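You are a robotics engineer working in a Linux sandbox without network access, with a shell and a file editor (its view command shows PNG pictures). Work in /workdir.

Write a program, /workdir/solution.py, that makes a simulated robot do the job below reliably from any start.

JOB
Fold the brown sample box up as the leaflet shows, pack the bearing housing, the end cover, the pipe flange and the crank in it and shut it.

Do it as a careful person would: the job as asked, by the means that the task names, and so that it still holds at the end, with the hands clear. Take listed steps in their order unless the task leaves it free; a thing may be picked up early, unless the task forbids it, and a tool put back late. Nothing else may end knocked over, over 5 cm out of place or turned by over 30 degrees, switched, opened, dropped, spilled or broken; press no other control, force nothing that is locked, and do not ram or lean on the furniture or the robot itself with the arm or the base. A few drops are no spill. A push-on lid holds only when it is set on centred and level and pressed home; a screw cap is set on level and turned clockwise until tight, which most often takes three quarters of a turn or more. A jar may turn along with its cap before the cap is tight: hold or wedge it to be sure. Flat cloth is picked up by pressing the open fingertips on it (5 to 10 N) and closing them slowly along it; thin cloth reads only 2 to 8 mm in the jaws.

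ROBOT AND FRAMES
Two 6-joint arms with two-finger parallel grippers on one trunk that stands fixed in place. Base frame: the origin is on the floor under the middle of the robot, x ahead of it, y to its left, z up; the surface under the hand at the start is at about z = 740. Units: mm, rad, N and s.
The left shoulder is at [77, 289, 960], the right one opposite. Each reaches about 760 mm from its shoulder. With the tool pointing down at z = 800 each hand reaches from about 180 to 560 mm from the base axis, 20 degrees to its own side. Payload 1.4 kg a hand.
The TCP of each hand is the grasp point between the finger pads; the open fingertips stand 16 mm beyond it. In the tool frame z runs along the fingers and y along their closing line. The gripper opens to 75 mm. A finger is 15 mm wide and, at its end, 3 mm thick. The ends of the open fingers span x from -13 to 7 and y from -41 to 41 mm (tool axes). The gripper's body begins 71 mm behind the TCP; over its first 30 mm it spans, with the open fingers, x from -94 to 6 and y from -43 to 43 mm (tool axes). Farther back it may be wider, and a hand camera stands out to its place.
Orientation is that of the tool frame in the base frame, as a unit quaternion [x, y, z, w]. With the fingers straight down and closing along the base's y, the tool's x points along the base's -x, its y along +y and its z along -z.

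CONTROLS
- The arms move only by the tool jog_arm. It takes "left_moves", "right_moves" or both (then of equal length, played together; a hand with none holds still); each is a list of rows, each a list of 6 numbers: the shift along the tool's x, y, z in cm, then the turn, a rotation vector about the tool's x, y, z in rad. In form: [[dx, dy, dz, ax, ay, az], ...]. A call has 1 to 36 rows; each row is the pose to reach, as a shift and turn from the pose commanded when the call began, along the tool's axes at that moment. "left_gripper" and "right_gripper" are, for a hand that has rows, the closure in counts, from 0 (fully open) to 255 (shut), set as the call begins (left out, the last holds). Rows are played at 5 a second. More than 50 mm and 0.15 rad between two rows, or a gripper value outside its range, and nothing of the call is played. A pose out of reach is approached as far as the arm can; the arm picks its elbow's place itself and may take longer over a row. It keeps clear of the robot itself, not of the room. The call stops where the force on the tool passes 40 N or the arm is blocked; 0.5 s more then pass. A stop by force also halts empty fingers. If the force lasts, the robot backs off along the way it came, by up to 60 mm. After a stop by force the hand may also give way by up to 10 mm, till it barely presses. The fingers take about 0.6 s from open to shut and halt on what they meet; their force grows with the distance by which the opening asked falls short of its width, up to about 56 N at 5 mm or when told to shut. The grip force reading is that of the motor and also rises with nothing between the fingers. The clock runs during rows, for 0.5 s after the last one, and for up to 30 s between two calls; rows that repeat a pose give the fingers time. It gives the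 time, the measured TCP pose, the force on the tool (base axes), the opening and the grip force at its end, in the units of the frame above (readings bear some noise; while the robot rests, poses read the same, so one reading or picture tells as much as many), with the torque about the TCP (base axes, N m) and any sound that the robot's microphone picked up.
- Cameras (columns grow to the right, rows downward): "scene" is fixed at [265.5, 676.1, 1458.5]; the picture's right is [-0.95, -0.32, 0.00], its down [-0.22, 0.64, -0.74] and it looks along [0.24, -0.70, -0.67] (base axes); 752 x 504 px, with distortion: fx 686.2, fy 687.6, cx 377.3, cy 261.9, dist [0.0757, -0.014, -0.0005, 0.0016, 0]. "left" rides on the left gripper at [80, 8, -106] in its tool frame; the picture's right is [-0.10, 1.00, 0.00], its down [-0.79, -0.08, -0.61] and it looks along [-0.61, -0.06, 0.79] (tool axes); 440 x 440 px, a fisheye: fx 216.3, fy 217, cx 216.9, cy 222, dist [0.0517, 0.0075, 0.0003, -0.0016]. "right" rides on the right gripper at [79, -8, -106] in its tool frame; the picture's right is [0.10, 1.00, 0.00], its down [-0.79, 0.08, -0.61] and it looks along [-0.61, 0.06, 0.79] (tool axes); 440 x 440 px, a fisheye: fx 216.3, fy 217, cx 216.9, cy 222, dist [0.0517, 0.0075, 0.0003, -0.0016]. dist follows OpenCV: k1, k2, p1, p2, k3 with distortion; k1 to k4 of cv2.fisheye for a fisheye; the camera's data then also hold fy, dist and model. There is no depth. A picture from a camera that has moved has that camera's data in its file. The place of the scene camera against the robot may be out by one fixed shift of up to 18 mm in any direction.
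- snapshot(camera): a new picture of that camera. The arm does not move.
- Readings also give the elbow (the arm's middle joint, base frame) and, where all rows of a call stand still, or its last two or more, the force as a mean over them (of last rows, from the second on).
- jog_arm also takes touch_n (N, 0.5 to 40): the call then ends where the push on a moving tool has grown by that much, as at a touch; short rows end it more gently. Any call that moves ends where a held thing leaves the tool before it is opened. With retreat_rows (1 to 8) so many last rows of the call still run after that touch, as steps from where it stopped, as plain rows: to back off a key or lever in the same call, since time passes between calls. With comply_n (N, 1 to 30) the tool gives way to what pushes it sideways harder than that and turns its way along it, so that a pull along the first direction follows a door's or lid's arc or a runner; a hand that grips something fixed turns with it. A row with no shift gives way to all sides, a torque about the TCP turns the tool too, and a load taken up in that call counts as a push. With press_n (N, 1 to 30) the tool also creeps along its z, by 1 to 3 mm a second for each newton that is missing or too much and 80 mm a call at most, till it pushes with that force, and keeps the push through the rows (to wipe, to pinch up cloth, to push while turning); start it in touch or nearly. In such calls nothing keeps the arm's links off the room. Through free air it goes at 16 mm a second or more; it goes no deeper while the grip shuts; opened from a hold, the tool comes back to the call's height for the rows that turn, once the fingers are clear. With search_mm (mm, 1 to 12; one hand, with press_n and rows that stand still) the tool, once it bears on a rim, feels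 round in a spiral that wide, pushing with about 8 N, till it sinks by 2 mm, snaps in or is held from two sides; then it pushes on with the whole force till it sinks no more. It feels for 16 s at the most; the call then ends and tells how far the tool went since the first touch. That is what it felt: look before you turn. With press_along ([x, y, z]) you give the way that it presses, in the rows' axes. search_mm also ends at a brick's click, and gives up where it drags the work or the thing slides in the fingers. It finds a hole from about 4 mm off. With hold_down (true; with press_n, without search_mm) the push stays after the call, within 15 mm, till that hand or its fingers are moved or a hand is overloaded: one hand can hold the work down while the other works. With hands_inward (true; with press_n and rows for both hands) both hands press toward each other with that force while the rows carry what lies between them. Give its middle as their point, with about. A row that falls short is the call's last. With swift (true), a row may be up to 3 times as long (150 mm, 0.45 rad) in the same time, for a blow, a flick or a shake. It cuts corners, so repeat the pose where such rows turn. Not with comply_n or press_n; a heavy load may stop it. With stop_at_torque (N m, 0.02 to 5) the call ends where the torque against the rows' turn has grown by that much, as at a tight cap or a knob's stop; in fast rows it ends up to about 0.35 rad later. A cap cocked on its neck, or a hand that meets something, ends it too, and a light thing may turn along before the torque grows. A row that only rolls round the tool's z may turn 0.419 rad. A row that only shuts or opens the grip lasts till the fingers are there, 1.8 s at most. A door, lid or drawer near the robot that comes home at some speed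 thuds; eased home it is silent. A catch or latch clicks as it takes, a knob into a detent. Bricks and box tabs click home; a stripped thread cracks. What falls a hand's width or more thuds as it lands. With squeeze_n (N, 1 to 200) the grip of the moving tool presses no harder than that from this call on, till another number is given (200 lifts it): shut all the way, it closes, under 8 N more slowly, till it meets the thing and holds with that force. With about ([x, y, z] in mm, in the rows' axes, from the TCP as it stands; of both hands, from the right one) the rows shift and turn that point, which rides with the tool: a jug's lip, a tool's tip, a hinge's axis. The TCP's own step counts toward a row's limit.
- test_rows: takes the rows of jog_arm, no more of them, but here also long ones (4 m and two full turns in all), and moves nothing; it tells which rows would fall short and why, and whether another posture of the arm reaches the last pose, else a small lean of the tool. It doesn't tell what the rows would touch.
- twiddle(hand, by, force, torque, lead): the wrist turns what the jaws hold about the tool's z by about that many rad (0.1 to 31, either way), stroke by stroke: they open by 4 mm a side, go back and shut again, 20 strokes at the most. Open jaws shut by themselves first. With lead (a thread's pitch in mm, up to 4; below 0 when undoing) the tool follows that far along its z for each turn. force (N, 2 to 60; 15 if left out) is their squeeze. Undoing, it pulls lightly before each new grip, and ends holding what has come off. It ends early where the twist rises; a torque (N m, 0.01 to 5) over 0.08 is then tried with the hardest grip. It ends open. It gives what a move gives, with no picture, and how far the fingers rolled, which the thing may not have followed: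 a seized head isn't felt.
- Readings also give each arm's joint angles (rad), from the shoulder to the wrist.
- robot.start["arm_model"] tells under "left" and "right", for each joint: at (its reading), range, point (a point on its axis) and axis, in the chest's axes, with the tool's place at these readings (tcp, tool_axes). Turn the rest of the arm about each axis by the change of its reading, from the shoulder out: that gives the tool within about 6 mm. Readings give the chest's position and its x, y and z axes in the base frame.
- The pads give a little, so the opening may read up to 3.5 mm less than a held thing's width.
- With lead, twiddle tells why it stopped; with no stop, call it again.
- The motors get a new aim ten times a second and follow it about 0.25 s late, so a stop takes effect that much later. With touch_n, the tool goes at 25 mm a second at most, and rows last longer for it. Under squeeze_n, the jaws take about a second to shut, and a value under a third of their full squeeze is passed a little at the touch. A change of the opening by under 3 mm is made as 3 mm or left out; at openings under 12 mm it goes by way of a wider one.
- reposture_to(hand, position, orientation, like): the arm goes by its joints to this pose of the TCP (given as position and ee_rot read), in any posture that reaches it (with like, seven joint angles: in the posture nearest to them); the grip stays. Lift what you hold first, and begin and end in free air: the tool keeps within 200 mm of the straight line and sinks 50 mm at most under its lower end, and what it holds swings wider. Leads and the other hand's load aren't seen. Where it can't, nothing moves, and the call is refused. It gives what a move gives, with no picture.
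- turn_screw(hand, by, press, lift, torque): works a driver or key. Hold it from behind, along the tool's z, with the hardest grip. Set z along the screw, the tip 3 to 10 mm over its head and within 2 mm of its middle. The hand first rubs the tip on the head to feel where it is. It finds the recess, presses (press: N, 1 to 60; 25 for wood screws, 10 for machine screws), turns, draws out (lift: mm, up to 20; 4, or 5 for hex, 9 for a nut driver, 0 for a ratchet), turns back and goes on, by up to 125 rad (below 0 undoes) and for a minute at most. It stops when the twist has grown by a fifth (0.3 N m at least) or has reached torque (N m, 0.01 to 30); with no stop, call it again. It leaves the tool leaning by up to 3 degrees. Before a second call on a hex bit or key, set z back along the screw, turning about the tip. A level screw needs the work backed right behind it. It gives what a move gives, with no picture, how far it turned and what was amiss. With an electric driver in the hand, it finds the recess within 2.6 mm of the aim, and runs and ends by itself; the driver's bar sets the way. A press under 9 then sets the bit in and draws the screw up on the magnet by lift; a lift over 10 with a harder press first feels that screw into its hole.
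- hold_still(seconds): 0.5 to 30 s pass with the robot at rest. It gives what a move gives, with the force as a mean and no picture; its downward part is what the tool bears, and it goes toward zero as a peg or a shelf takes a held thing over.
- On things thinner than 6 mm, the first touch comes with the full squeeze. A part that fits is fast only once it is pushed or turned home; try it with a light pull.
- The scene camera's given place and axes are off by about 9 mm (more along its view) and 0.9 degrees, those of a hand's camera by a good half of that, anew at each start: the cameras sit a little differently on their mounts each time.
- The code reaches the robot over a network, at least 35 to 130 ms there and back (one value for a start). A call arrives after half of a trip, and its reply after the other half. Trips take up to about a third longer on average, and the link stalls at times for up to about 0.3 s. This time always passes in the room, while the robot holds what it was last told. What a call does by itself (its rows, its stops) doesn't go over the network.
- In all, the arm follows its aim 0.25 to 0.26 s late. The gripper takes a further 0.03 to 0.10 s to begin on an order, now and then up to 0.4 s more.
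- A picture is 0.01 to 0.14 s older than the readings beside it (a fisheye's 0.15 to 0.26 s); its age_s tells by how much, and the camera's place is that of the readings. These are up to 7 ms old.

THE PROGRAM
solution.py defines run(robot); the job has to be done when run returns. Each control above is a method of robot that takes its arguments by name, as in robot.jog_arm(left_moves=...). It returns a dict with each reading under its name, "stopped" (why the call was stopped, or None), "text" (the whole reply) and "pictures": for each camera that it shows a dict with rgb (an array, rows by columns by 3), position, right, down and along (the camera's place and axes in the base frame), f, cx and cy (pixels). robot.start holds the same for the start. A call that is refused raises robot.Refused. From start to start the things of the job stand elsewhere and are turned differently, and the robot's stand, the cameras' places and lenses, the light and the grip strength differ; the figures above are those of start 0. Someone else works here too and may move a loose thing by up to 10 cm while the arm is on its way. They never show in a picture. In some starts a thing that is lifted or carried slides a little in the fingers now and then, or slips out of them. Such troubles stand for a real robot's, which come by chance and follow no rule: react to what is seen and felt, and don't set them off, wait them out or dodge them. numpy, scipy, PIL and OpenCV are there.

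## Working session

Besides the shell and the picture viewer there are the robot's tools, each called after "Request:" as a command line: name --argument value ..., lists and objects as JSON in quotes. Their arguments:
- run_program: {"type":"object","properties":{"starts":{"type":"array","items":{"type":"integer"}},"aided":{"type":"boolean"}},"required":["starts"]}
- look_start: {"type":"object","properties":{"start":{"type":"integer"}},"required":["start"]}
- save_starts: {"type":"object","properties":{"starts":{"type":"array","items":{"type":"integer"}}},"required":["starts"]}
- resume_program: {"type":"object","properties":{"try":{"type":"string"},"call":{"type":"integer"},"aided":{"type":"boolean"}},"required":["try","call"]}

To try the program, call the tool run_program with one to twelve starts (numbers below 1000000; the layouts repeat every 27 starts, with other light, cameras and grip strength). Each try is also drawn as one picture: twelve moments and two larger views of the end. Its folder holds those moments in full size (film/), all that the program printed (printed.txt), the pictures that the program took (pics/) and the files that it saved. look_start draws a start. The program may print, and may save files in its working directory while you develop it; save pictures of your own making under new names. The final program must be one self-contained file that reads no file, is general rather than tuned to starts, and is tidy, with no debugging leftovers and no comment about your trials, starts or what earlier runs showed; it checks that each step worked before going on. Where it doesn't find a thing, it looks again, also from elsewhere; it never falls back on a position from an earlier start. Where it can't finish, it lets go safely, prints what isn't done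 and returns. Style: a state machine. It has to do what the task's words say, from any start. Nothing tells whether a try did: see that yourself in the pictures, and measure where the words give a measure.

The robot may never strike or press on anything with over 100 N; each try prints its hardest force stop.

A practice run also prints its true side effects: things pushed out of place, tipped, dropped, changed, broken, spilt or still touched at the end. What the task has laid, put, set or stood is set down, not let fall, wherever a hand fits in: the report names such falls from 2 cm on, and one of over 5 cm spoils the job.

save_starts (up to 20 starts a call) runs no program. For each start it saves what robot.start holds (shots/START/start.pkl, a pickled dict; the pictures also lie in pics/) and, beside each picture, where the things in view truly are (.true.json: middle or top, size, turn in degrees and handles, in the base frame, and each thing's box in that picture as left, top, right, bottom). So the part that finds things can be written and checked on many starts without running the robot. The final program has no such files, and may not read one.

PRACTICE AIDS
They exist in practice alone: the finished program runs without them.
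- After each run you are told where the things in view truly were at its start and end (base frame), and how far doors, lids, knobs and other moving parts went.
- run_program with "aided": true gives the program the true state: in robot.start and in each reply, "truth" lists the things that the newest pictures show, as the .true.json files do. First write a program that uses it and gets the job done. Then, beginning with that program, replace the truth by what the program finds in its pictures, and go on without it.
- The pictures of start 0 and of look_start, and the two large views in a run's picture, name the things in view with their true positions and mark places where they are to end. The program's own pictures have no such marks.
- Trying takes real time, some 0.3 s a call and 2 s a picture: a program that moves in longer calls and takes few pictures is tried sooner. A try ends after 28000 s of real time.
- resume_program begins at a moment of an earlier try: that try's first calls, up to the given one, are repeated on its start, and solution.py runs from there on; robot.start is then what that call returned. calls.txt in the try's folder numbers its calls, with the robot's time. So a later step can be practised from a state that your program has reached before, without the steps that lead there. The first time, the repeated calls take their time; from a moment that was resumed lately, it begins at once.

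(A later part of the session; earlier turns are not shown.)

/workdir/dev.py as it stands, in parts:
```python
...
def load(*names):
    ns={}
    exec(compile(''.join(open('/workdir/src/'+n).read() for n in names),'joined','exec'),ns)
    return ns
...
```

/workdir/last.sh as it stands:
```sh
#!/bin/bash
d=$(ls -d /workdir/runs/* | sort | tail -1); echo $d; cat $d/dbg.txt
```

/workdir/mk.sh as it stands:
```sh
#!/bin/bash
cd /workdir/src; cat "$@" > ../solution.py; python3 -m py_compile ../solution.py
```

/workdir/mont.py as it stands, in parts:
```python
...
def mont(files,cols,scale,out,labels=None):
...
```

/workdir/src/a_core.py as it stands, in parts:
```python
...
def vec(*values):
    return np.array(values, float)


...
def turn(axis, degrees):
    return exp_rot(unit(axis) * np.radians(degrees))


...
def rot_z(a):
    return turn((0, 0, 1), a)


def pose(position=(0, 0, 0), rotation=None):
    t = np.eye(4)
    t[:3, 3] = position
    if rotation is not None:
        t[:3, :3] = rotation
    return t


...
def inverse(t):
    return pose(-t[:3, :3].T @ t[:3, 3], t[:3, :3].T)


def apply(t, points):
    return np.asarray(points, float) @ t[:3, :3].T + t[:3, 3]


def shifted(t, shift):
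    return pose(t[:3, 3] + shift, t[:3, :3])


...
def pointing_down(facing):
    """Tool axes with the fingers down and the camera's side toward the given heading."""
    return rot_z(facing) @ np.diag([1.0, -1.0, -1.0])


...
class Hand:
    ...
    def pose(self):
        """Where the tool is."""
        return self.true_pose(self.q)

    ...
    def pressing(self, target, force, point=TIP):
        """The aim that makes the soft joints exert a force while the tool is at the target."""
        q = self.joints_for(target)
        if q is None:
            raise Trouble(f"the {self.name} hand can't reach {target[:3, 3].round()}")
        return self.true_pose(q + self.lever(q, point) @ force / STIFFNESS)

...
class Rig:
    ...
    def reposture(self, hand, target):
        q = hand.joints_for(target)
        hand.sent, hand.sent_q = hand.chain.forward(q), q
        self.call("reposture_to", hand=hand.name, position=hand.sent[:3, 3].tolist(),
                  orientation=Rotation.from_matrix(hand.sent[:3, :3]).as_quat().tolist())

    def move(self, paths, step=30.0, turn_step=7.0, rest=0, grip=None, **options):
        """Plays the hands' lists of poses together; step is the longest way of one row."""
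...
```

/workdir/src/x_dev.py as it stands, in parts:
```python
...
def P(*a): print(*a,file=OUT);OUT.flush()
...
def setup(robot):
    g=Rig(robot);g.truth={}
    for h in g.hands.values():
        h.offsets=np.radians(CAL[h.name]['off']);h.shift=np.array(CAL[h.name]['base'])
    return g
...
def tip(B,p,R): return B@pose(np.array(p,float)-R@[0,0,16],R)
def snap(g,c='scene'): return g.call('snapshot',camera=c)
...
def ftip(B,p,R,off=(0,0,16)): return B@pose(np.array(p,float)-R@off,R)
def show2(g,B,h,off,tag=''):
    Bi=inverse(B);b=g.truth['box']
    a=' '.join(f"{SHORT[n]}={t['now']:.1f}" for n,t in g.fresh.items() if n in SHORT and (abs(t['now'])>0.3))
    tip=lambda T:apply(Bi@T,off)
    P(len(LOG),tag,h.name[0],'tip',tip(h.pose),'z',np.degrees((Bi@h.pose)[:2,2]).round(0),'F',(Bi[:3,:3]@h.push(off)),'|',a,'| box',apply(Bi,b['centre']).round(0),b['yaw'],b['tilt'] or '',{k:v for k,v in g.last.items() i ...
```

```bash
cd /workdir; cat src/a_core.py
```

```text
"""Folds the brown sample box as its leaflet shows, packs four parts in it and shuts it.

Lengths are in mm; angles are in degrees unless they belong to a joint. Poses are 4x4 matrices.
"""
import cv2
import numpy as np
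from scipy import ndimage, optimize
from scipy.spatial.transform import Rotation

SIDES = ("left", "right")
STIFFNESS = np.array([80.0, 80, 80, 10, 10, 10])    # N m/rad, from the shoulder to the wrist
FRICTION = np.array([0.5, 0.8, 0.8, 0.1, 0.1, 0.1])  # N m
TIP = np.array([0.0, 0, 16])                        # the end of the shut fingers, in the tool's frame


class Trouble(Exception):
    """A step did not work out."""


# ---------------------------------------------------------------- geometry

def vec(*values):
    return np.array(values, float)


def unit(v):
    v = np.asarray(v, float)
    return v / np.linalg.norm(v, axis=-1, keepdims=True)


def sind(a):
    return np.sin(np.radians(a))


def cosd(a):
    return np.cos(np.radians(a))


def wrap(a, period=360.0):
    return (a + period / 2) % period - period / 2


def exp_rot(v):
    return cv2.Rodrigues(np.asarray(v, float))[0]


def log_rot(r):
    w = vec(r[2, 1] - r[1, 2], r[0, 2] - r[2, 0], r[1, 0] - r[0, 1]) / 2
    s, c = np.linalg.norm(w), (np.trace(r) - 1) / 2
    if c < -0.99:
        return Rotation.from_matrix(r).as_rotvec()
    return w * (np.arctan2(s, c) / s if s > 1e-9 else 1.0)


def turn(axis, degrees):
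    return exp_rot(unit(axis) * np.radians(degrees))


def rot_x(a):
    return turn((1, 0, 0), a)


def rot_y(a):
    return turn((0, 1, 0), a)


def rot_z(a):
    return turn((0, 0, 1), a)


def pose(position=(0, 0, 0), rotation=None):
    t = np.eye(4)
    t[:3, 3] = position
    if rotation is not None:
        t[:3, :3] = rotation
    return t


def nudge(x):
    """The pose of a shift (mm) and a rotation vector (degrees)."""
    return pose(x[:3], exp_rot(np.radians(x[3:6])))


def inverse(t):
    return pose(-t[:3, :3].T @ t[:3, 3], t[:3, :3].T)


def apply(t, points):
    return np.asarray(points, float) @ t[:3, :3].T + t[:3, 3]


def shifted(t, shift):
    return pose(t[:3, 3] + shift, t[:3, :3])


def orthonormal(r):
    u, _, v = np.linalg.svd(r)
    return u @ v


def blend(a, b, s):
    r = a[:3, :3] @ exp_rot(s * log_rot(a[:3, :3].T @ b[:3, :3]))
    return pose(a[:3, 3] + s * (b[:3, 3] - a[:3, 3]), r)


def gap(a, b):
    """Distance (mm) and angle (degrees) between two poses."""
    return (np.linalg.norm(a[:3, 3] - b[:3, 3]),
            np.degrees(np.linalg.norm(log_rot(a[:3, :3].T @ b[:3, :3]))))


def heading(v):
    return np.degrees(np.arctan2(v[1], v[0]))


def pointing_down(facing):
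    """Tool axes with the fingers down and the camera's side toward the given heading."""
    return rot_z(facing) @ np.diag([1.0, -1.0, -1.0])


# ---------------------------------------------------------------- arms

class Chain:
    """The nominal kinematics of one arm."""

    def __init__(self, model, chest):
        used = [i for i, axis in enumerate(model["axis"]) if np.any(axis)]
        self.used = used
        self.at = np.array(model["at"])[used]
        self.low, self.high = np.array(model["range"])[used].T
        self.axes = unit(np.array(model["axis"])[used])
        self.points = np.array(model["point"])[used] + chest
        self.tool = pose(np.add(model["tcp"], chest), orthonormal(np.transpose(model["tool_axes"])))
        self.shoulder = self.points[0]

    def frames(self, q):
        """The tool's pose with each joint's axis and a point on it."""
        r, t = np.eye(3), np.zeros(3)
        axes, points = np.empty((6, 3)), np.empty((6, 3))
        for i in range(6):
            axes[i], points[i] = r @ self.axes[i], r @ self.points[i] + t
            r = r @ exp_rot(self.axes[i] * (q[i] - self.at[i]))
            t = points[i] - r @ self.points[i]
        return pose(t, r) @ self.tool, axes, points

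    def forward(self, q):
        return self.frames(q)[0]

    def jacobian(self, q):
        tool, axes, points = self.frames(q)
        return tool, np.vstack([np.cross(axes, tool[:3, 3] - points).T, axes.T])

    def solve(self, target, seed):
        """Joint angles for a pose, near the seed and regardless of limits; None if too far."""
        q = np.array(seed, float)
        for _ in range(40):
            tool, jac = self.jacobian(q)
            error = np.r_[target[:3, 3] - tool[:3, 3], 200 * log_rot(target[:3, :3] @ tool[:3, :3].T)]
            if np.abs(error).max() < 0.02:
                return q
            jac[3:] *= 200
            step = np.linalg.solve(jac.T @ jac + 4 * np.eye(6), jac.T @ error)
            q += step * min(1.0, 0.5 / np.abs(step).max())
        return None

    def margin(self, q):
        return -1.0 if q is None else float(np.minimum(q - self.low, self.high - q).min())


class Hand:
    """One arm: its readings, what it was last told, and how far its readings are off."""

    def __init__(self, name, start):
        self.name = name
        self.sign = 1 if name == "left" else -1
        self.chain = Chain(start["arm_model"][name], np.array(start["chest position"]))
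        self.offsets = np.zeros(6)
        self.shift = np.zeros(3)
        self.mount = np.eye(4)
        self.closure = 0
        self.q = None
        self.travel = np.zeros(6)
        self.read(start)
        self.sent, self.sent_q = self.reading.copy(), self.q.copy()

    def read(self, reply):
        name = self.name
        self.reading = pose(reply[name + "_position"], Rotation.from_quat(reply[name + "_ee_rot"]).as_matrix())
        q = np.array(reply[name + "_joint angles"])[self.chain.used]
        if self.q is not None:
            self.travel = np.clip(self.travel + (q - self.q) / 0.004, -1, 1)
        self.q = q
        self.width = reply[name + "_gripper_width"]
        self.force = np.array(reply.get(name + "_mean force", reply[name + "_contact_force"]))

    def true_pose(self, q):
        return shifted(self.chain.forward(q + self.offsets), self.shift)

    @property
    def pose(self):
        """Where the tool is."""
        return self.true_pose(self.q)

    @property
    def aim(self):
        """Where the tool would be if nothing held it back."""
        return self.true_pose(self.sent_q)

    def joints_for(self, target, seed=None):
        seed = self.sent_q if seed is None else seed
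        q = self.chain.solve(shifted(target, -self.shift), seed + self.offsets)
        return None if q is None else q - self.offsets

    def lever(self, q, point):
        """Joint torques (N m) for each newton that a point of the tool exerts."""
        tool, axes, points = self.chain.frames(q + self.offsets)
        return np.cross(axes, apply(tool, point) - points) / 1000

    def pressing(self, target, force, point=TIP):
        """The aim that makes the soft joints exert a force while the tool is at the target."""
        q = self.joints_for(target)
        if q is None:
            raise Trouble(f"the {self.name} hand can't reach {target[:3, 3].round()}")
        return self.true_pose(q + self.lever(q, point) @ force / STIFFNESS)

    def push(self, point=TIP):
        """The force that a point of the tool exerts, told by how far the joints give."""
        torque = STIFFNESS * (self.sent_q - self.q)
        return np.linalg.lstsq(self.lever(self.q, point) / FRICTION[:, None], torque / FRICTION, rcond=None)[0]


class Rig:
    """Moves the hands through true poses."""

    def __init__(self, robot):
        self.robot = robot
        self.hands = {name: Hand(name, robot.start) for name in SIDES}
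        self.left, self.right = self.hands["left"], self.hands["right"]

    def call(self, control, **arguments):
        reply = getattr(self.robot, control)(**arguments)
        if "clock" in reply:
            for hand in self.hands.values():
                hand.read(reply)
        return reply

    def other(self, hand):
        return self.right if hand is self.left else self.left

    def reposture(self, hand, target):
        q = hand.joints_for(target)
        hand.sent, hand.sent_q = hand.chain.forward(q), q
        self.call("reposture_to", hand=hand.name, position=hand.sent[:3, 3].tolist(),
                  orientation=Rotation.from_matrix(hand.sent[:3, :3]).as_quat().tolist())

    def move(self, paths, step=30.0, turn_step=7.0, rest=0, grip=None, **options):
        """Plays the hands' lists of poses together; step is the longest way of one row."""
        paths = {h: [h.aim] + ([p] if isinstance(p, np.ndarray) else list(p)) for h, p in paths.items()}
        count = max(map(len, paths.values()))
        paths = {h: p + p[-1:] * (count - len(p)) for h, p in paths.items()}
        rows = {h: [] for h in paths}
        for i in range(1, count):
            spans = np.array([gap(p[i - 1], p[i]) for p in paths.values()]) / (step, turn_step)
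            parts = max(1, int(np.ceil(spans.max() - 1e-3)))
            for hand, path in paths.items():
                for k in range(1, parts + 1):
                    target = blend(path[i - 1], path[i], k / parts)
                    q = hand.joints_for(target, rows[hand][-1] if rows[hand] else None)
                    if hand.chain.margin(q) < 0.005:
                        raise Trouble(f"the {hand.name} hand can't reach {target[:3, 3].round()} {q}")
                    rows[hand].append(q)
        rows = {h: r + r[-1:] * rest for h, r in rows.items()}
        for hand, closure in (grip or {}).items():
            hand.closure = int(np.clip(round(closure), 0, 255))
        for first in range(0, max(map(len, rows.values())), 36):
            self.play({h: r[first:first + 36] for h, r in rows.items()}, options)

    def play(self, rows, options):
        arguments = dict(options)
        for hand, joints in rows.items():
            poses = [hand.chain.forward(q) for q in joints]
            steps = [inverse(hand.sent) @ p for p in poses]
            arguments[hand.name + "_moves"] = [np.r_[s[:3, 3] / 10, log_rot(s[:3, :3])].tolist() for s in steps]
            arguments[hand.name + "_gripper"] = hand.closure
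            hand.sent, hand.sent_q = poses[-1], joints[-1]
        reply = self.call("jog_arm", **arguments)
        short = [key for key in reply if "out of reach" in key]
        if reply["stopped"] or short:
            for hand in rows:
                hand.sent, hand.sent_q = hand.reading.copy(), hand.q.copy()
            raise Trouble(reply["stopped"] or reply[short[0]])
```

```bash
cd /workdir; cat src/x_dev.py; cat src/e1.py; cat dev.py mont.py cam0.py fit0.py
```

```text
import pickle, traceback
np.set_printoptions(precision=1,suppress=True,linewidth=220)
LOG=[];OUT=open('dbg.txt','w')
def P(*a): print(*a,file=OUT);OUT.flush()
_call=Rig.call
def call(self,control,**k):
    r=_call(self,control,**k)
    self.truth=getattr(self,'truth',{})
    if 'truth' in r: self.fresh={t['name'].replace('brown sample box','').strip() or 'box':t for t in r['truth']};self.truth.update(self.fresh)
    self.last=r if 'clock' in r else getattr(self,'last',None)
    LOG.append(dict(name=control,args=k,r={a:b for a,b in r.items() if a!='pictures'},q={h.name:h.q.copy() for h in self.hands.values()},sent={h.name:h.sent_q.copy() for h in self.hands.values()},travel={h.name:h.travel.copy() for h in self.hands.values()}))
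    return r
Rig.call=call
CAL={'left': {'off': [-0.06, 0.82, -0.21, 2.56, 1.34, -5.16], 'mount': [-5.66, -4.02, 12.42, -0.48, 0.07, 0.21], 'base': [11.23, -5.07, 2.65]}, 'right': {'off': [-0.39, -0.01, 0.4, -2.62, -0.45, 2.18], 'mount': [-1.41, 1.44, 3.64, -0.18, -0.31, 0.05], 'base': [-8.04, -2.2, 0.85]}}
SHORT={'left side':'LS','right side':'RS','left front ear':'LF','right front ear':'RF','left back ear':'LB','right back ear':'RB','front wall':'F','wall top':'T','inner wall':'I','back wall':'B','lid':'L','left lid wing':'LW','right lid wing':'RW','lid flap':'FL'}
def setup(robot):
    g=Rig(robot);g.truth={}
    for h in g.hands.values():
        h.offsets=np.radians(CAL[h.name]['off']);h.shift=np.array(CAL[h.name]['base'])
    return g
def tbox(g):
    b=g.truth['box'];return pose([b['centre'][0],b['centre'][1],740],rot_z(b['yaw']))
def show(g,B,h,tag='',names=None):
    Bi=inverse(B);b=g.truth['box']
    a=' '.join(f"{SHORT[n]}={t['now']:.0f}" for n,t in g.fresh.items() if n in SHORT and (abs(t['now'])>0.5))
    tip=lambda T:apply(Bi@T,[0,0,16])
    P(len(LOG),tag,h.name[0],'aim',tip(h.aim),'tip',tip(h.pose),'w',h.width,'F',(Bi[:3,:3]@h.force).round(0),'|',a,'| box',apply(Bi,b['centre']),b['yaw'],b['tilt'] or '',{k:v for k,v in g.last.items() if 'sound' in k or 'heard' in k} or '')
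def tip(B,p,R): return B@pose(np.array(p,float)-R@[0,0,16],R)
def snap(g,c='scene'): return g.call('snapshot',camera=c)
def run(robot):
    try: experiment(robot)
    except Exception: P(traceback.format_exc())
    pickle.dump(LOG,open('log.pkl','wb'))
def ftip(B,p,R,off=(0,0,16)): return B@pose(np.array(p,float)-R@off,R)
def show2(g,B,h,off,tag=''):
    Bi=inverse(B);b=g.truth['box']
    a=' '.join(f"{SHORT[n]}={t['now']:.1f}" for n,t in g.fresh.items() if n in SHORT and (abs(t['now'])>0.3))
    tip=lambda T:apply(Bi@T,off)
    P(len(LOG),tag,h.name[0],'tip',tip(h.pose),'z',np.degrees((Bi@h.pose)[:2,2]).round(0),'F',(Bi[:3,:3]@h.push(off)),'|',a,'| box',apply(Bi,b['centre']).round(0),b['yaw'],b['tilt'] or '',{k:v for k,v in g.last.items() if 'sound' in k or 'heard' in k} or '')
def experiment(robot):
    g=setup(robot);L,R=g.left,g.right
    B=pose([411.3,-25.2,740],rot_z(-82.5));RB=B[:3,:3]
    D=pointing_down(-90)
    g.reposture(L,tip(B,[-200,0,150],D));g.reposture(R,tip(B,[70,0,120],D))
    snap(g)
    g.move({R:tip(B,[70,0,20],D),L:tip(B,[-150,0,50],D)},grip={L:255,R:255})
    H=tip(B,[70,0,2.8],D)
    g.move({R:[H,R.pressing(H,vec(0,0,-25))]},step=10);show2(g,B,R,TIP,'hold')
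    def attempt(name,edge,inward,facing,lean,F,key,ups,clo=0,xoff=0):
        edge=np.array(edge+(0,),float);n=unit(np.array(inward+(0,),float))
        Rl=turn(np.cross(n,[0,0,1]),lean)@pointing_down(facing)
        off=(xoff,-37.5*np.sign((Rl.T@n)[1])*(clo==0),16)
        T=lambda x,z,f=0,u=0:L.pressing(ftip(B,edge+n*x+[0,0,z],Rl,off),RB@(n*f+[0,0,u]),off)
        g.move({L:shifted(L.aim,(0,0,30))},grip={L:clo})
        g.move({L:T(-12,40)})
        g.move({L:[T(-10,5),T(-8,0,0,-2.5)]},step=8);show2(g,B,L,off,name)
        g.move({L:[T(-3,0,1,-1),T(0,0,3,-1),T(0,0,F,-1.5)]},step=6);show2(g,B,L,off,'push')
        for u in ups:
            g.move({L:T(0,0,F,u)},step=3);show2(g,B,L,off,'lift')
            if apply(inverse(B)@L.pose,off)@n-edge@n>15: break
        g.move({L:T(-20,25)},step=15);show2(g,B,L,off,'away')
        return g.truth[key]['now']>5
    for lean,F in ((4,7),(4,11),(10,11),(4,15)):
        if attempt(f'side {lean} {F}',(-135.3,0),(1,0),-90,lean,F,'left side',(1,3,4.5,6,7.5,9,11)): break
import sys,glob,pickle,json,os
sys.path.insert(0,'/workdir')
import numpy as np,cv2
np.set_printoptions(precision=2,suppress=True,linewidth=220)
def load(*names):
    ns={}
    exec(compile(''.join(open('/workdir/src/'+n).read() for n in names),'joined','exec'),ns)
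    return ns
def loadpic(f):
    p=json.load(open(f.replace('.png','.json')));p['rgb']=cv2.imread(f)[...,::-1].copy();return p
def start(i): return pickle.load(open(f'/workdir/shots/{i}/start.pkl','rb'))
def rundir(n): return glob.glob(f'/workdir/runs/{n:03d}_*')[0]
import sys,cv2,numpy as np
def mont(files,cols,scale,out,labels=None):
    ims=[cv2.imread(f) if isinstance(f,str) else f for f in files]
    ims=[cv2.resize(i,None,fx=scale,fy=scale,interpolation=cv2.INTER_AREA if scale<1 else cv2.INTER_CUBIC) for i in ims]
    h=max(i.shape[0] for i in ims);w=max(i.shape[1] for i in ims)
    rows=(len(ims)+cols-1)//cols
    M=np.zeros((rows*h,cols*w,3),np.uint8)
    for k,i in enumerate(ims):
        r,c=divmod(k,cols); M[r*h:r*h+i.shape[0],c*w:c*w+i.shape[1]]=i
        if labels: cv2.putText(M,str(labels[k]),(c*w+4,r*h+16),0,0.55,(0,255,255),2)
    cv2.imwrite(out,M)
import numpy as np,cv2,pickle,json
from scipy.spatial.transform import Rotation as Rot
def project(p,P,pos=None,R=None):
    if R is None: R=np.array([p['right'],p['down'],p['along']])
    if pos is None: pos=np.array(p['position'])
    Q=(np.asarray(P,float)-pos)@R.T
    d=p['dist']
    if p['model']=='fisheye':
        r=np.hypot(Q[...,0],Q[...,1])+1e-9; th=np.arctan2(r,Q[...,2]); t2=th*th
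        s=th*(1+t2*(d[0]+t2*(d[1]+t2*(d[2]+t2*d[3]))))/r
        x,y=Q[...,0]*s,Q[...,1]*s
    else:
        a,b=Q[...,0]/Q[...,2],Q[...,1]/Q[...,2]; r2=a*a+b*b
        k=1+r2*(d[0]+r2*(d[1]+r2*d[4]))
        x=a*k+2*d[2]*a*b+d[3]*(r2+2*a*a); y=b*k+d[2]*(r2+2*b*b)+2*d[3]*a*b
    return np.stack([p['f']*x+p['cx'],p['fy']*y+p['cy']],-1)
def truth(i):
    T={}
    for c in ['scene','left','right']:
        for t in json.load(open(f'shots/{i}/pics/000_{c}.true.json'))['things']: T[t['name']]=t
    return T
def rect(p,c,yaw,s=3,z=742.7,xr=(-160,160),yr=(-190,320),**k):
    xs=np.arange(xr[0],xr[1],1/s);ys=np.arange(yr[1],yr[0],-1/s)
    X,Y=np.meshgrid(xs,ys);a=np.radians(yaw)
    P=np.stack([c[0]+X*np.cos(a)-Y*np.sin(a),c[1]+X*np.sin(a)+Y*np.cos(a),X*0+z],-1)
    uv=project(p,P,**k).astype(np.float32)
    return cv2.remap(p['rgb'][...,::-1],uv[...,0],uv[...,1],cv2.INTER_CUBIC)
from cam0 import *
from scipy.optimize import least_squares
from scipy.ndimage import map_coordinates,gaussian_filter
import glob,os
np.set_printoptions(precision=1,suppress=True,linewidth=200)
HALF=[(0,291),(77,291),(88.5,259),(93,259),(93,252),(123.5,240),(123.5,159),(117,144),(107,130),(93,121.5),None,(99.5,120),(126,120),(134,103),(134,74),None,(135.5,73),(135.5,-73),None,(134,-74),(134,-106),(126,-124),(99.5,-124),None,(93.5,-125),(92,-159),(71,-159),None,(70,-162),(38,-162),None,(36,-159),(0,-159)]
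def samples(H=HALF,step=5):
    P=[];N=[];I=[]
    for k,(a,b) in enumerate(zip(H,H[1:])):
        if a is None or b is None: continue
        a,b=np.array(a,float),np.array(b,float);L=np.linalg.norm(b-a)
        if L<9: continue
        t=(b-a)/L;n=np.array([-t[1],t[0]])
        for s in np.linspace(3,L-3,max(2,int(L/step))):
            for m in(1,-1):
                P.append((a+s*t)*[m,1]);N.append(n*[m,1]);I.append(k)
    return np.array(P),np.array(N),np.array(I)
def loadpic(f):
    p=json.load(open(f.replace('.png','.json')));p['rgb']=cv2.imread(f)[...,::-1].copy();return p
def fitcam(p,c,yaw,H=HALF,th=2.8):
    P,N,I=samples(H);Rb=Rot.from_euler('z',yaw,degrees=True).as_matrix()
    R0=np.array([p['right'],p['down'],p['along']])@Rb;u,_,v=np.linalg.svd(R0);R0=u@v
    t0=Rb.T@(np.array(p['position'])-[c[0],c[1],740])
    rgb=p['rgb'].astype(float);br=rgb[...,0]-rgb[...,2];lum=rgb.mean(-1)
    x=np.zeros(6)
    def cam(x): return t0+x[:3],R0@Rot.from_rotvec(x[3:]/200).as_matrix().T
    for W in [24,16,10,6,4,3,3]:
        t,R=cam(x)
        z=np.where(((t[:2]-P)*N).sum(1)>0,0.0,th)
        z=z*0+th
        Q=np.c_[P,z];uv=project(p,Q,t,R)
        T=np.c_[-N[:,1],N[:,0],0*z];d=project(p,Q+T,t,R)-uv;d/=np.linalg.norm(d,axis=1)[:,None]
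        n=np.c_[d[:,1],-d[:,0]];n*=np.sign(((project(p,Q+np.c_[N,0*z],t,R)-uv)*n).sum(1))[:,None]
        s=np.arange(-W-3,W+3.01,0.25);S=uv[:,None]+s[None,:,None]*n[:,None]
        B=map_coordinates(br,[S[...,1],S[...,0]],order=1);Lm=map_coordinates(lum,[S[...,1],S[...,0]],order=1)
        B=gaussian_filter(B,(0,2));G=B[:,:-8]-B[:,8:];G[:,:8]=0;G[:,-8:]=0
        k=G.argmax(1);i=np.arange(len(k));kk=np.clip(k+4,12,len(s)-13)
        ok=(G[i,k]>12)&(Lm[i,kk+12]>62)&(B[i,kk+12]<12)
        off=s[k+4];tgt=uv+off[:,None]*n
        def res(x):
            t,R=cam(x);return np.r_[((project(p,Q[ok],t,R)-tgt[ok])*n[ok]).sum(1),x*0.02]
        x=least_squares(res,x,loss='cauchy',f_scale=max(0.4,W/8)).x
    t,R=cam(x);r=res(x)[:-6]
    scale=np.abs(((project(p,Q+np.c_[N,0*z],t,R)-uv)*n).sum(1))
    return dict(pos=Rb@t+[c[0],c[1],740],R=R@Rb.T,r=r,I=I[ok],rmm=-r/np.maximum(scale[ok],.2),P=P[ok],N=N[ok],facing=(((t[:2]-P)*N).sum(1)/t[2])[ok],sc=scale[ok])
if __name__=='__main__':
    out=[];c=(411.3,-25.2);yaw=-82.6;ims=[]
    for f in sorted(glob.glob('runs/004_start3/pics/*.png')):
        p=loadpic(f);F=fitcam(p,c,yaw);R0=np.array([p['right'],p['down'],p['along']])
        print(f[-13:],len(F['r']),np.median(abs(F['r'])).round(2),F['pos']-p['position'],np.degrees(Rot.from_matrix(F['R'].T@R0).as_rotvec()))
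        out.append((f,F))
        im=rect(p,c,yaw,s=3,pos=F['pos'],R=F['R']).astype(float)
        if 'scene' not in f: ims.append(im)
    pickle.dump(out,open('v/fit.pkl','wb'))
    A=np.array(ims);w=(A.mean(-1)>62)[...,None]*1.0
    M=(A*w).sum(0)/np.maximum(w.sum(0),1)
    cv2.imwrite('v/avg.png',M)
```

View /workdir/start0/pics/000_scene.png

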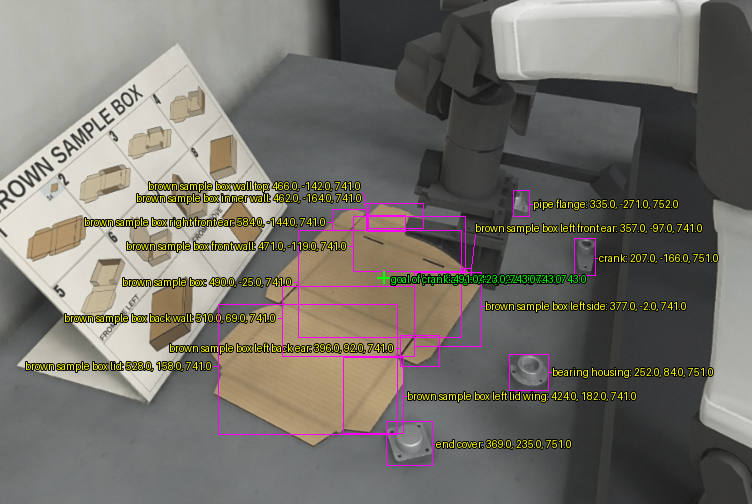

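```bash
cd /workdir; ls v runs runs/009_start3 runs/009_start3/film; cat runs/009_start3/dbg.txt; python3 -c "
import json
print(json.dumps(json.load(open('shots/3/pics/000_scene.true.json')))[:3500])"
```

```text
runs:
003_start3
004_start3
005_start3
006_start3
007_start3
008_start3
009_start3

runs/009_start3:
calls.txt
dbg.txt
film
film.png
log.pkl
pics
printed.txt
solution.py

runs/009_start3/film:
00_0s.png
01_2s.png
02_8s.png
03_14s.png
04_19s.png
05_26s.png
06_37s.png
07_42s.png
08_48s.png
09_53s.png
10_59s.png
11_64s.png

v:
a.png
avg.png
b.png
fit.pkl
m1.png
m2.png
5 hold r tip [70.2 -3.3 -0.3] z [ 0. -0.] F [  0.2  -0.1 -23.8] |  | box [-0. -0.  1.] -83.0  
8 side 4 7 l tip [-145.1    1.6   -0.4] z [4. 0.] F [ 0.2 -0.3 -2.2] |  | box [-0. -0.  1.] -83.0  
9 push l tip [-131.3    1.8    1.1] z [5. 0.] F [ 6.3 -0.  -1.8] |  | box [-0. -0.  1.] -83.0  
10 lift l tip [-131.5    1.6    2.3] z [5. 0.] F [ 6.4  0.1 -0. ] | LS=1.7 | box [-0. -0.  1.] -83.0  
11 lift l tip [-131.8    1.1    2.4] z [ 5. -0.] F [6.4 0.2 1.9] | LS=2.1 | box [-0. -0.  1.] -83.0  
12 lift l tip [-131.     1.6    5.1] z [ 5. -0.] F [6.4 0.3 2. ] | LS=4.4 | box [-0. -0.  1.] -83.0  
13 lift l tip [-131.6    1.4    4.7] z [ 5. -0.] F [6.4 0.2 3.7] | LS=4.9 | box [-0. -0.  1.] -83.0  
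14 lift l tip [-131.4    1.6    6.6] z [5. 0.] F [6.4 0.2 4.4] | LS=7.4 | box [-0. -0.  1.] -83.0  
15 lift l tip [-130.4    1.7    9. ] z [5. 0.] F [6.4 0.2 4.7] | LS=10.0 | box [-0. -0.  2.] -83.0  
16 lift l tip [-90.3  14.4  28.9] z [13.  3.] F [ 1.1 -0.2  0.4] |  | box [-0. -0.  1.] -83.0  
17 away l tip [-154.4   -0.6   23.3] z [ 4. -0.] F [-0.2  0.1  0.9] |  | box [-0. -0.  1.] -83.0  
20 side 4 11 l tip [-143.8    0.3   -0.9] z [ 4. -0.] F [-0.  -0.  -2.1] |  | box [-0. -0.  1.] -83.0  
21 push l tip [-129.9    0.4    1.1] z [ 5. -0.] F [10.1  0.2 -1.9] |  | box [-0. -0.  1.] -83.0  
22 lift l tip [-129.7    0.6    1.5] z [ 5. -0.] F [10.   0.3  0.4] |  | box [-0. -0.  1.] -83.0  
23 lift l tip [-129.3    1.2    3.1] z [ 5. -0.] F [10.1  0.3  1.6] | LS=1.7 | box [ 1. -0.  1.] -83.0  
24 lift l tip [-129.3    1.1    3.8] z [ 5. -0.] F [10.1  0.4  2.7] | LS=2.8 | box [ 1. -0.  1.] -83.0  
25 lift l tip [-128.7    1.7    6.1] z [ 5. -0.] F [10.1  0.3  3.1] | LS=5.4 | box [1. 1. 1.] -83.0  
26 lift l tip [-128.4    2.1    9.3] z [5. 0.] F [10.1  0.3  3.2] | LS=9.8 | box [1. 1. 1.] -83.0  
27 lift l tip [-127.1    2.4   11.1] z [6. 0.] F [10.   0.2  4. ] | LS=12.5 | box [1. 1. 2.] -83.0  
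28 lift l tip [-127.4    2.3   13.1] z [6. 0.] F [10.   0.2  5.1] | LS=14.1 RS=0.4 | box [2. 0. 2.] -83.0  
29 away l tip [-154.8   -0.7   23.8] z [ 4. -0.] F [-0.1  0.1  0.5] | RS=0.8 | box [2. 0. 1.] -83.0  
32 side 10 11 l tip [-145.6   -0.2   -0.5] z [10.  0.] F [ 0.3 -0.2 -2.2] | RS=0.8 | box [2. 0. 1.] -83.0  
33 push l tip [-128.1    2.1    1.6] z [11.  0.] F [ 9.9 -0.  -1.7] | RS=0.8 | box [2. 0. 1.] -83.0  
34 lift l tip [-127.8    1.8    2.4] z [12.  0.] F [ 9.9 -0.   0.4] | RS=0.8 | box [2. 0. 1.] -83.0  
35 lift l tip [-127.8    1.9    4.2] z [11.  0.] F [10.   0.1  1.4] | LS=2.0 RS=0.8 | box [2. 0. 1.] -83.0  
36 lift l tip [-127.6    2.1    5.3] z [11.  0.] F [10.2  0.2  2.3] | LS=3.8 RS=0.8 | box [2. 1. 1.] -83.0  
37 lift l tip [-127.2    2.     7. ] z [12.  0.] F [10.1  0.2  3. ] | LS=6.3 RS=0.8 | box [2. 1. 1.] -83.0  
38 lift l tip [-126.6    2.7    9.6] z [12.  0.] F [10.3  0.3  3.1] | LS=9.9 RS=0.8 | box [3. 1. 1.] -83.0  
39 lift l tip [-126.2    3.    10.7] z [12.  0.] F [10.2  0.2  4.2] | LS=11.0 RS=0.8 | box [3. 1. 1.] -83.0  
40 lift l tip [-60.3  17.5  40.4] z [24.  3.] F [0.9 0.6 0.6] | RS=0.8 | box [3. 1. 1.] -83.0  
41 away l tip [-152.7    0.2   24.1] z [10.  0.] F [-0.3  0.   0.7] | RS=0.8 | box [3. 1. 1.] -83.0  
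44 side 4 15 l tip [-144.3    0.5   -0.7] z [4. 0.] F [-0.1 -0.3 -1.9] | RS=0.7 | box [3. 1. 1.] -83.0  
Traceback (most recent call last):
  File "solution.py", line 323, in run
    try: experiment(robot)
         ~~~~~~~~~~^^^^^^^
  File "solution.py", line 356, in experiment
    if attempt(f'side {lean} {F}',(-135.3,0),(1,0),-90,lean,F,'left side',(1,3,4.5,6,7.5,9,11)): break
       ~~~~~~~^^^^^^^^^^^^^^^^^^^^^^^^^^^^^^^^^^^^^^^^^^^^^^^^^^^^^^^^^^^^^^^^^^^^^^^^^^^^^^^^^
  File "solution.py", line 349, in attempt
    g.move({L:[T(-3,0,1,-1),T(0,0,3,-1),T(0,0,F,-1.5)]},step=6);show2(g,B,L,off,'push')
    ~~~~~~^^^^^^^^^^^^^^^^^^^^^^^^^^^^^^^^^^^^^^^^^^^^^^^^^^^^^
  File "solution.py", line 276, in move
    self.play({h: r[first:first + 36] for h, r in rows.items()}, options)
    ~~~~~~~~~^^^^^^^^^^^^^^^^^^^^^^^^^^^^^^^^^^^^^^^^^^^^^^^^^^^^^^^^^^^^
  File "solution.py", line 291, in play
    raise Trouble(reply["stopped"] or reply[short[0]])
<run_path>.Trouble: row 19 (row 19: the arm would meet the other arm; short by 7.0 mm and 0.035 rad)

{"time_s": 0.0, "things": [{"name": "brown sample box", "centre": [411.0, -25.0, 741.0], "size": [193.0, 153.0, 3.0], "yaw": -83.0, "tilt": 0, "foot_top_z": [740.0, 743.0], "box": [361, 251, 453, 324]}, {"name": "bearing housing", "centre": [277.0, 190.0, 751.0], "size": [48.0, 48.0, 23.0], "yaw": -87.0, "tilt": 0, "foot_top_z": [740.0, 763.0], "box": [441, 364, 471, 392]}, {"name": "brown sample box inside", "top": [413.0, -25.0, 743.0], "size": [166.0, 116.0], "yaw": -83.0}, {"name": "end cover", "centre": [433.0, 278.0, 751.0], "size": [45.0, 45.0, 22.0], "yaw": 3.0, "tilt": 0, "foot_top_z": [740.0, 762.0], "box": [330, 383, 363, 413]}, {"name": "pipe flange", "centre": [459.0, -294.0, 752.0], "size": [65.0, 43.0, 24.0], "yaw": -11.0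, "tilt": 0, "foot_top_z": [740.0, 764.0], "box": [406, 196, 433, 213]}, {"name": "crank", "centre": [296.0, -242.0, 751.0], "size": [63.0, 30.0, 23.0], "yaw": 163.0, "tilt": 0, "foot_top_z": [740.0, 763.0], "box": [484, 219, 504, 239]}, {"name": "brown sample box right front ear", "centre": [330.0, -153.0, 741.0], "handles": [[311.0, -151.0, 741.0]], "moves": "turns", "axis": [-0.13, 0.99, 0.0], "pivot": [354.0, -150.0, 741.0], "now": 0.0, "shut_open": [90.0, 0.0], "box": [452, 247, 478, 260]}, {"name": "brown sample box wall top", "centre": [293.0, -40.0, 741.0], "moves": "turns", "axis": [-0.13, 0.99, 0.0], "pivot": [297.0, -40.0, 741.0], "now": 0.0, "shut_open": [90.0, 0.0], "box": [467, 261, 476, 325]}, {"name": "brown sample box inner wall", "centre": [271.0, -43.0, 741.0], "handles": [[260.0, -45.0, 741.0]], "moves": "turns", "axis": [-0.13, 0.99, 0.0], "pivot": [290.0, -41.0, 741.0], "now": 0.0, "shut_open": [90.0, 0.0], "box": [470, 261, 497, 326]}, {"name": "brown sample box front wall", "centre": [316.0, -38.0, 741.0], "moves": "turns", "axis": [-0.13, 0.99, 0.0], "pivot": [335.0, -35.0, 741.0], "now": -0.0, "shut_open": [90.0, 0.0], "box": [445, 258, 474, 326]}, {"name": "brown sample box right side", "centre": [426.0, -140.0, 741.0], "moves": "turns", "axis": [-0.99, -0.13, 0.0], "pivot": [424.0, -121.0, 741.0], "now": 0.0, "shut_open": [90.0, 0.0], "box": [380, 240, 454, 258]}, {"name": "brown sample box left front ear", "centre": [299.0, 77.0, 741.0], "handles": [[282.0, 67.0, 741.0]], "moves": "turns", "axis": [-0.13, 0.99, 0.0], "pivot": [323.0, 81.0, 741.0], "now": 0.0, "shut_open": [90.0, 0.0], "box": [442, 324, 471, 340]}, {"name": "brown sample box left side", "centre": [396.0, 90.0, 741.0], "moves": "turns", "axis": [0.99, 0.13, 0.0], "pivot": [399.0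, 71.0, 741.0], "now": 0.0, "shut_open": [90.0, 0.0], "box": [358, 314, 443, 339]}, {"name": "brown sample box right back ear", "centre": [521.0, -127.0, 741.0], "handles": [[536.0, -121.0, 741.0]], "moves": "turns", "axis": [0.13, -0.99, 0.0], "pivot": [499.0, -131.0, 741.0], "now": 0.0, "shut_open": [90.0, 0.0], "box": [358, 240, 382, 251]}, {"name": "brown sample box back wall", "centre": [507.0, -12.0, 741.0], "moves": "turns", "axis": [0.13, -0.99, 0.0], "pivot": [487.0, -15.0, 741.0], "now": -0.0, "shut_open": [90.0, 0.0], "box": [339, 250, 378, 315]}, {"name": "brown sample box left back ear", "centre": [491.0, 102.0, 741.0], "handles": [[508.0, 96.0, 741.0]], "moves": "turns", "axis": [0.13, -0.99, 0.0], "pivot": [469.0, 100.0, 741.0], "now": 0.0, "shut_open": [90.0, 0.0], "box": [335, 312, 362, 329]}]}
```

```bash
cd /workdir; cat > src/e1.py <<'EOF'
def experiment(robot):
    g=setup(robot);L,R=g.left,g.right
    B=pose([411.3,-25.2,740],rot_z(-82.5));RB=B[:3,:3]
    D=pointing_down(-90)
    g.reposture(L,tip(B,[-200,0,150],D));g.reposture(R,tip(B,[200,0,150],D))
    snap(g)
    def pinch(h,hinge,n,width,press,squeeze,rolls,facing=-90):
        hinge=vec(*hinge,0);n=vec(*n,0);ax=np.cross([0,0,1],n)
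        Rt=lambda a:turn(ax,a)@pointing_down(facing)
        s=np.sign((Rt(0).T@n)[1])
        A=hinge+n*(75-8-width)+[0,0,2.8]
        def T(a,w,f,dz=0):
            off=vec(0,s*w/2,16)
            return h.pressing(ftip(B,A+[0,0,dz],Rt(a),off),vec(0,0,-f),off)
        offA=lambda:vec(0,s*h.width/2,16);offB=lambda:vec(0,-s*h.width/2,16)
        def rep(tag):
            show2(g,B,h,offA(),tag);P('     B',apply(inverse(B)@h.pose,offB()),'w',h.width,'grip',g.last[h.name+'_finger_force'])
        g.move({h:T(-2.5,75,0,40)},grip={h:0},squeeze_n=200)
        g.move({h:[T(-2.5,75,0,5),T(-2.5,75,3),T(-3,75,press)]},step=12);rep('press')
        g.move({h:T(-3,67,press)},grip={h:255},rest=4,squeeze_n=squeeze);rep('close')
        for a in rolls:
            g.move({h:T(a,h.width,press)},turn_step=5,squeeze_n=squeeze);rep(f'roll {a}')
        g.move({h:T(rolls[-1],h.width,5)},grip={h:0},squeeze_n=200);rep('open')
        g.move({h:shifted(T(0,75,0,50),RB@n*-60)},grip={h:0});rep('up')
    pinch(L,(-96.5,0),(1,0),38.8,25,12,(2,8,14,20,26))
    g.move({L:tip(B,[-200,0,150],D)})
    pinch(R,(96.5,0),(-1,0),38.8,25,16,(24,))
EOF
./mk.sh a_core.py x_dev.py e1.py
```

```text
(no output)
```

Request:
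run_program --starts '[3]' --aided true

```text
start 3: the program ran to its end; ended at 8 s after 6 calls; force stops 1, the hardest at 40 N; side effects: none; picture: runs/010_start3/film.png
truly, at the start (base frame, mm): brown sample box middle [411.0, -25.0, 741.0], turned -83.0 degrees; bearing housing middle [277.0, 190.0, 751.0], turned -87.0 degrees; brown sample box inside top [413.0, -25.0, 743.0], turned -83.0 degrees; end cover middle [433.0, 278.0, 751.0], turned 3.0 degrees; pipe flange middle [459.0, -294.0, 752.0], turned -11.0 degrees; crank middle [296.0, -242.0, 751.0], turned 163.0 degrees; brown sample box right front ear middle [330.0, -153.0, 741.0], turned to 0.0 degrees (shut 90.0, open 0.0); brown sample box wall top middle [293.0, -40.0, 741.0], turned to 0.0 degrees (shut 90.0, open 0.0); brown sample box inner wall middle [271.0, -43.0, 741.0], turned to 0.0 degrees (shut 90.0, open 0.0); brown sample box front wall middle [316.0, -38.0, 741.0], turned to -0.0 degrees (shut 90.0, open 0.0); brown sample box right side middle [426.0, -140.0, 741.0], turned to 0.0 degrees (shut 90.0, open 0.0); brown sample box left front ear middle [299.0, 77.0, 741.0], turned to 0.0 degrees (shut 90.0, open 0.0); brown sample box left side middle [396.0, 90.0, 741.0], turned to 0.0 degrees (shut 90.0, open 0.0); brown sample box right back ear middle [521.0, -127.0, 741.0], turned to 0.0 degrees (shut 90.0, open 0.0); brown sample box back wall middle [507.0, -12.0, 741.0], turned to -0.0 degrees (shut 90.0, open 0.0); brown sample box left back ear middle [491.0, 102.0, 741.0], turned to 0.0 degrees (shut 90.0, open 0.0)
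truly, at the end (base frame, mm): brown sample box middle [411.0, -25.0, 741.0], turned -82.0 degrees; bearing housing middle [277.0, 190.0, 751.0], turned -87.0 degrees; brown sample box inside top [413.0, -25.0, 743.0], turned -82.0 degrees; end cover middle [433.0, 278.0, 751.0], turned 3.0 degrees; pipe flange middle [459.0, -294.0, 752.0], turned -11.0 degrees; crank middle [296.0, -242.0, 751.0], turned 163.0 degrees; brown sample box left side middle [396.0, 90.0, 742.0], turned to 0.2 degrees (shut 90.0, open 0.0); brown sample box left back ear middle [491.0, 102.0, 742.0], turned to 0.1 degrees (shut 90.0, open 0.0); brown sample box left front ear middle [299.0, 77.0, 742.0], turned to 0.0 degrees (shut 90.0, open 0.0); brown sample box front wall middle [316.0, -37.0, 742.0], turned to 0.0 degrees (shut 90.0, open 0.0); brown sample box back wall middle [507.0, -12.0, 741.0], turned to 0.0 degrees (shut 90.0, open 0.0); brown sample box wall top middle [293.0, -40.0, 742.0], turned to 0.0 degrees (shut 90.0, open 0.0); brown sample box inner wall middle [271.0, -43.0, 742.0], turned to 0.0 degrees (shut 90.0, open 0.0); brown sample box right side middle [426.0, -140.0, 742.0], turned to 0.0 degrees (shut 90.0, open 0.0); brown sample box left lid wing middle [585.0, 106.0, 742.0], turned to 0.0 degrees (shut 90.0, open 0.0); brown sample box right front ear middle [330.0, -153.0, 742.0], turned to -0.0 degrees (shut 90.0, open 0.0)
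truly, parts that move: brown sample box right front ear turns from 90 (shut) to 0 (open) degrees: 0 at the start, 0 to 0 on the way, -0 at the end; brown sample box wall top turns from 90 (shut) to 0 (open) degrees: 0 at the start, 0 to 0 on the way, 0 at the end; brown sample box inner wall turns from 90 (shut) to 0 (open) degrees: 0 at the start, 0 to 0 on the way, 0 at the end; brown sample box front wall turns from 90 (shut) to 0 (open) degrees: -0 at the start, -0 to -0 on the way, 0 at the end; brown sample box right side turns from 90 (shut) to 0 (open) degrees: 0 at the start, 0 to 0 on the way, 0 at the end; brown sample box left front ear turns from 90 (shut) to 0 (open) degrees: 0 at the start, 0 to 0 on the way, 0 at the end; brown sample box left side turns from 90 (shut) to 0 (open) degrees: 0 at the start, 0 to 0.2 on the way, 0.2 at the end; brown sample box right back ear turns from 90 (shut) to 0 (open) degrees: 0 at the start, 0 to 0 on the way, 0 at the end
```

```bash
cd /workdir; ./last.sh
```

```text
/workdir/runs/010_start3
5 press l tip [-74.1   0.5  -2.9] z [1. 0.] F [  0.   -0.3 -23.2] |  | box [-0. -0.  1.] -83.0  
     B [-149.1    0.4   -4.5] w 75.0 grip 0.0
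Traceback (most recent call last):
  File "solution.py", line 323, in run
    try: experiment(robot)
         ~~~~~~~~~~^^^^^^^
  File "solution.py", line 356, in experiment
    pinch(L,(-96.5,0),(1,0),38.8,25,12,(2,8,14,20,26))
    ~~~~~^^^^^^^^^^^^^^^^^^^^^^^^^^^^^^^^^^^^^^^^^^^^^
  File "solution.py", line 351, in pinch
    g.move({h:T(-3,67,press)},grip={h:255},rest=4,squeeze_n=squeeze);rep('close')
    ~~~~~~^^^^^^^^^^^^^^^^^^^^^^^^^^^^^^^^^^^^^^^^^^^^^^^^^^^^^^^^^^
  File "solution.py", line 276, in move
    self.play({h: r[first:first + 36] for h, r in rows.items()}, options)
    ~~~~~~~~~^^^^^^^^^^^^^^^^^^^^^^^^^^^^^^^^^^^^^^^^^^^^^^^^^^^^^^^^^^^^
  File "solution.py", line 291, in play
    raise Trouble(reply["stopped"] or reply[short[0]])
<run_path>.Trouble: stopped in row 2 (left hand): the force on the tool passed its limit at 40 N (the readings are from after the stop); the commanded pose is now the measured one
```

```bash
cd /workdir; python3 - <<'EOF'
import pickle
L=pickle.load(open('runs/010_start3/log.pkl','rb'))
for l in L[-3:]:
    print(l['r']['text'][:900]);print()
EOF
python3 -c "
from mont import *
import glob
f=sorted(glob.glob('runs/010_start3/film/*'));print(f)
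mont(f[-2:],2,1,'v/a.png')"
```

```text
clock: 3.9
left_position: [394.4, 73.5, 802.2]
left_ee_rot: [-0.109, 0.993, -0.045, 0.015]
left_contact_force: [-2.1, 2.0, -0.2]
left_moment: [0.01, -0.06, -0.08]
left_gripper_width: 75.0
left_finger_force: 0.0
left_joint angles: [0.501, 0.716, 0.0, 1.578, 0.771, 1.515, 0.721]
left_elbow: [229.1, 207.1, 1159.2]
right_position: [435.8, -223.6, 907.4]
right_ee_rot: [-0.084, 0.996, -0.006, -0.019]
right_contact_force: [1.8, 1.5, -0.3]
right_moment: [0.03, 0.0, -0.05]
right_gripper_width: 75.0
right_finger_force: 0.0
right_joint angles: [0.199, 0.675, 0.0, 1.216, 1.288, 1.578, 0.031]
right_elbow: [241.0, -262.9, 1166.1]
left joints allow a turn about the tool's z of: [2.793, -1.222]
chest position: [-0.0, 0.1, 960.1]
chest axes: [[1.0, 0.0, 0.0], [0.0, 1.0, 0.0], [0.0, 0.0, 1.0]]

clock: 6.8
left_position: [395.4, 77.2, 754.1]
left_ee_rot: [-0.11, 0.993, -0.036, 0.02]
left_contact_force: [-2.0, -0.3, 22.9]
left_moment: [-0.66, 0.16, -0.06]
left_gripper_width: 75.0
left_finger_force: 0.0
left_joint angles: [0.499, 0.81, 0.0, 1.623, 0.635, 1.534, 0.721]
left_elbow: [244.9, 199.0, 1142.1]
right_position: [436.2, -223.2, 908.7]
right_ee_rot: [-0.086, 0.996, -0.005, -0.018]
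right_contact_force: [-2.6, -0.8, -0.8]
right_moment: [0.02, -0.02, -0.09]
right_gripper_width: 75.0
right_finger_force: 0.1
right_joint angles: [0.201, 0.675, 0.0, 1.21, 1.293, 1.578, 0.03]
right_elbow: [241.0, -262.9, 1166.1]
left joints allow a turn about the tool's z of: [2.793, -1.222]
chest position: [-0.2, 0.1, 960.1]
chest axes: [[1.0, 0.0, 0.0003], [0.0, 1.0, 0.0001], [-0.0003, -0.0001, 1.0]]

clock: 7.6
left_position: [396.1, 73.1, 759.9]
left_ee_rot: [-0.112, 0.992, -0.052, 0.017]
left_contact_force: [-0.7, -0.4, 1.5]
left_moment: [-0.06, 0.03, 0.03]
left_gripper_width: 72.1
left_finger_force: 0.0
left_joint angles: [0.496, 0.798, 0.0, 1.623, 0.635, 1.506, 0.723]
left_elbow: [244.1, 201.0, 1144.0]
right_position: [436.4, -223.4, 908.7]
right_ee_rot: [-0.085, 0.996, -0.005, -0.017]
right_contact_force: [0.1, -0.8, -0.2]
right_moment: [0.01, 0.0, -0.01]
right_gripper_width: 75.0
right_finger_force: 0.0
right_joint angles: [0.199, 0.675, 0.0, 1.21, 1.292, 1.578, 0.03]
right_elbow: [241.0, -262.9, 1166.1]
left joints allow a turn about the tool's z of: [2.793, -1.222]
chest position: [-0.0, 0.1, 960.1]
chest axes: [[1.0, 0.0, 0.0], [0.0, 1.0, 0.0], [0.0, 0.0, 1.0]]
stops so far: 1, the hardest at 40 N
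stopped in row 2 (left hand): the force on the tool passed its limit at 40 N (

['runs/010_start3/film/00_0s.png', 'runs/010_start3/film/01_0s.png', 'runs/010_start3/film/02_2s.png', 'runs/010_start3/film/03_2s.png', 'runs/010_start3/film/04_2s.png', 'runs/010_start3/film/05_2s.png', 'runs/010_start3/film/06_8s.png', 'runs/010_start3/film/07_8s.png', 'runs/010_start3/film/08_8s.png', 'runs/010_start3/film/09_8s.png', 'runs/010_start3/film/10_8s.png', 'runs/010_start3/film/11_8s.png']
```

View /workdir/v/a.png

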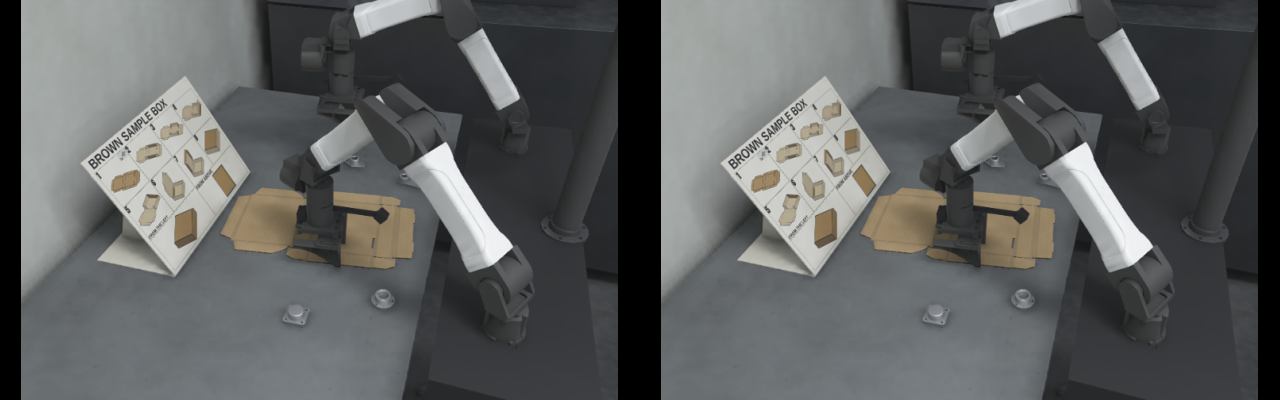

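```bash
cd /workdir; python3 - <<'EOF'
import pickle,numpy as np
np.set_printoptions(precision=3,suppress=True,linewidth=200)
L=pickle.load(open('runs/010_start3/log.pkl','rb'))
for l in L[-2:]:
    print({k:(np.array(v)[[0,-1]] if 'moves' in k else v) for k,v in l['args'].items()});print(l['r']['text'][880:]);print(l['q']['left'],l['sent']['left'])
EOF
cat runs/010_start3/calls.txt
```

```text
{'left_moves': array([[ 0.015,  0.104,  1.16 ,  0.   , -0.   , -0.   ],
       [ 2.193,  6.231,  9.27 , -0.224,  0.025,  0.008]]), 'left_gripper': 0}

[0.499 0.81  1.623 0.635 1.534 0.721] [0.499 0.923 1.684 0.619 1.665 0.713]
{'squeeze_n': 12, 'left_moves': array([[-0.01 , -0.572, -0.038,  0.009,  0.   , -0.001],
       [-0.01 , -0.572, -0.038,  0.009,  0.   , -0.001]]), 'left_gripper': 255}
 its limit at 40 N (the readings are from after the stop); the commanded pose is now the measured one
[0.496 0.798 1.623 0.635 1.506 0.723] [0.506 0.93  1.669 0.622 1.657 0.721]
1 1.1 s reposture_to
2 2.2 s reposture_to
3 2.3 s snapshot
4 3.9 s jog_arm
5 6.8 s jog_arm
6 7.6 s jog_arm
```

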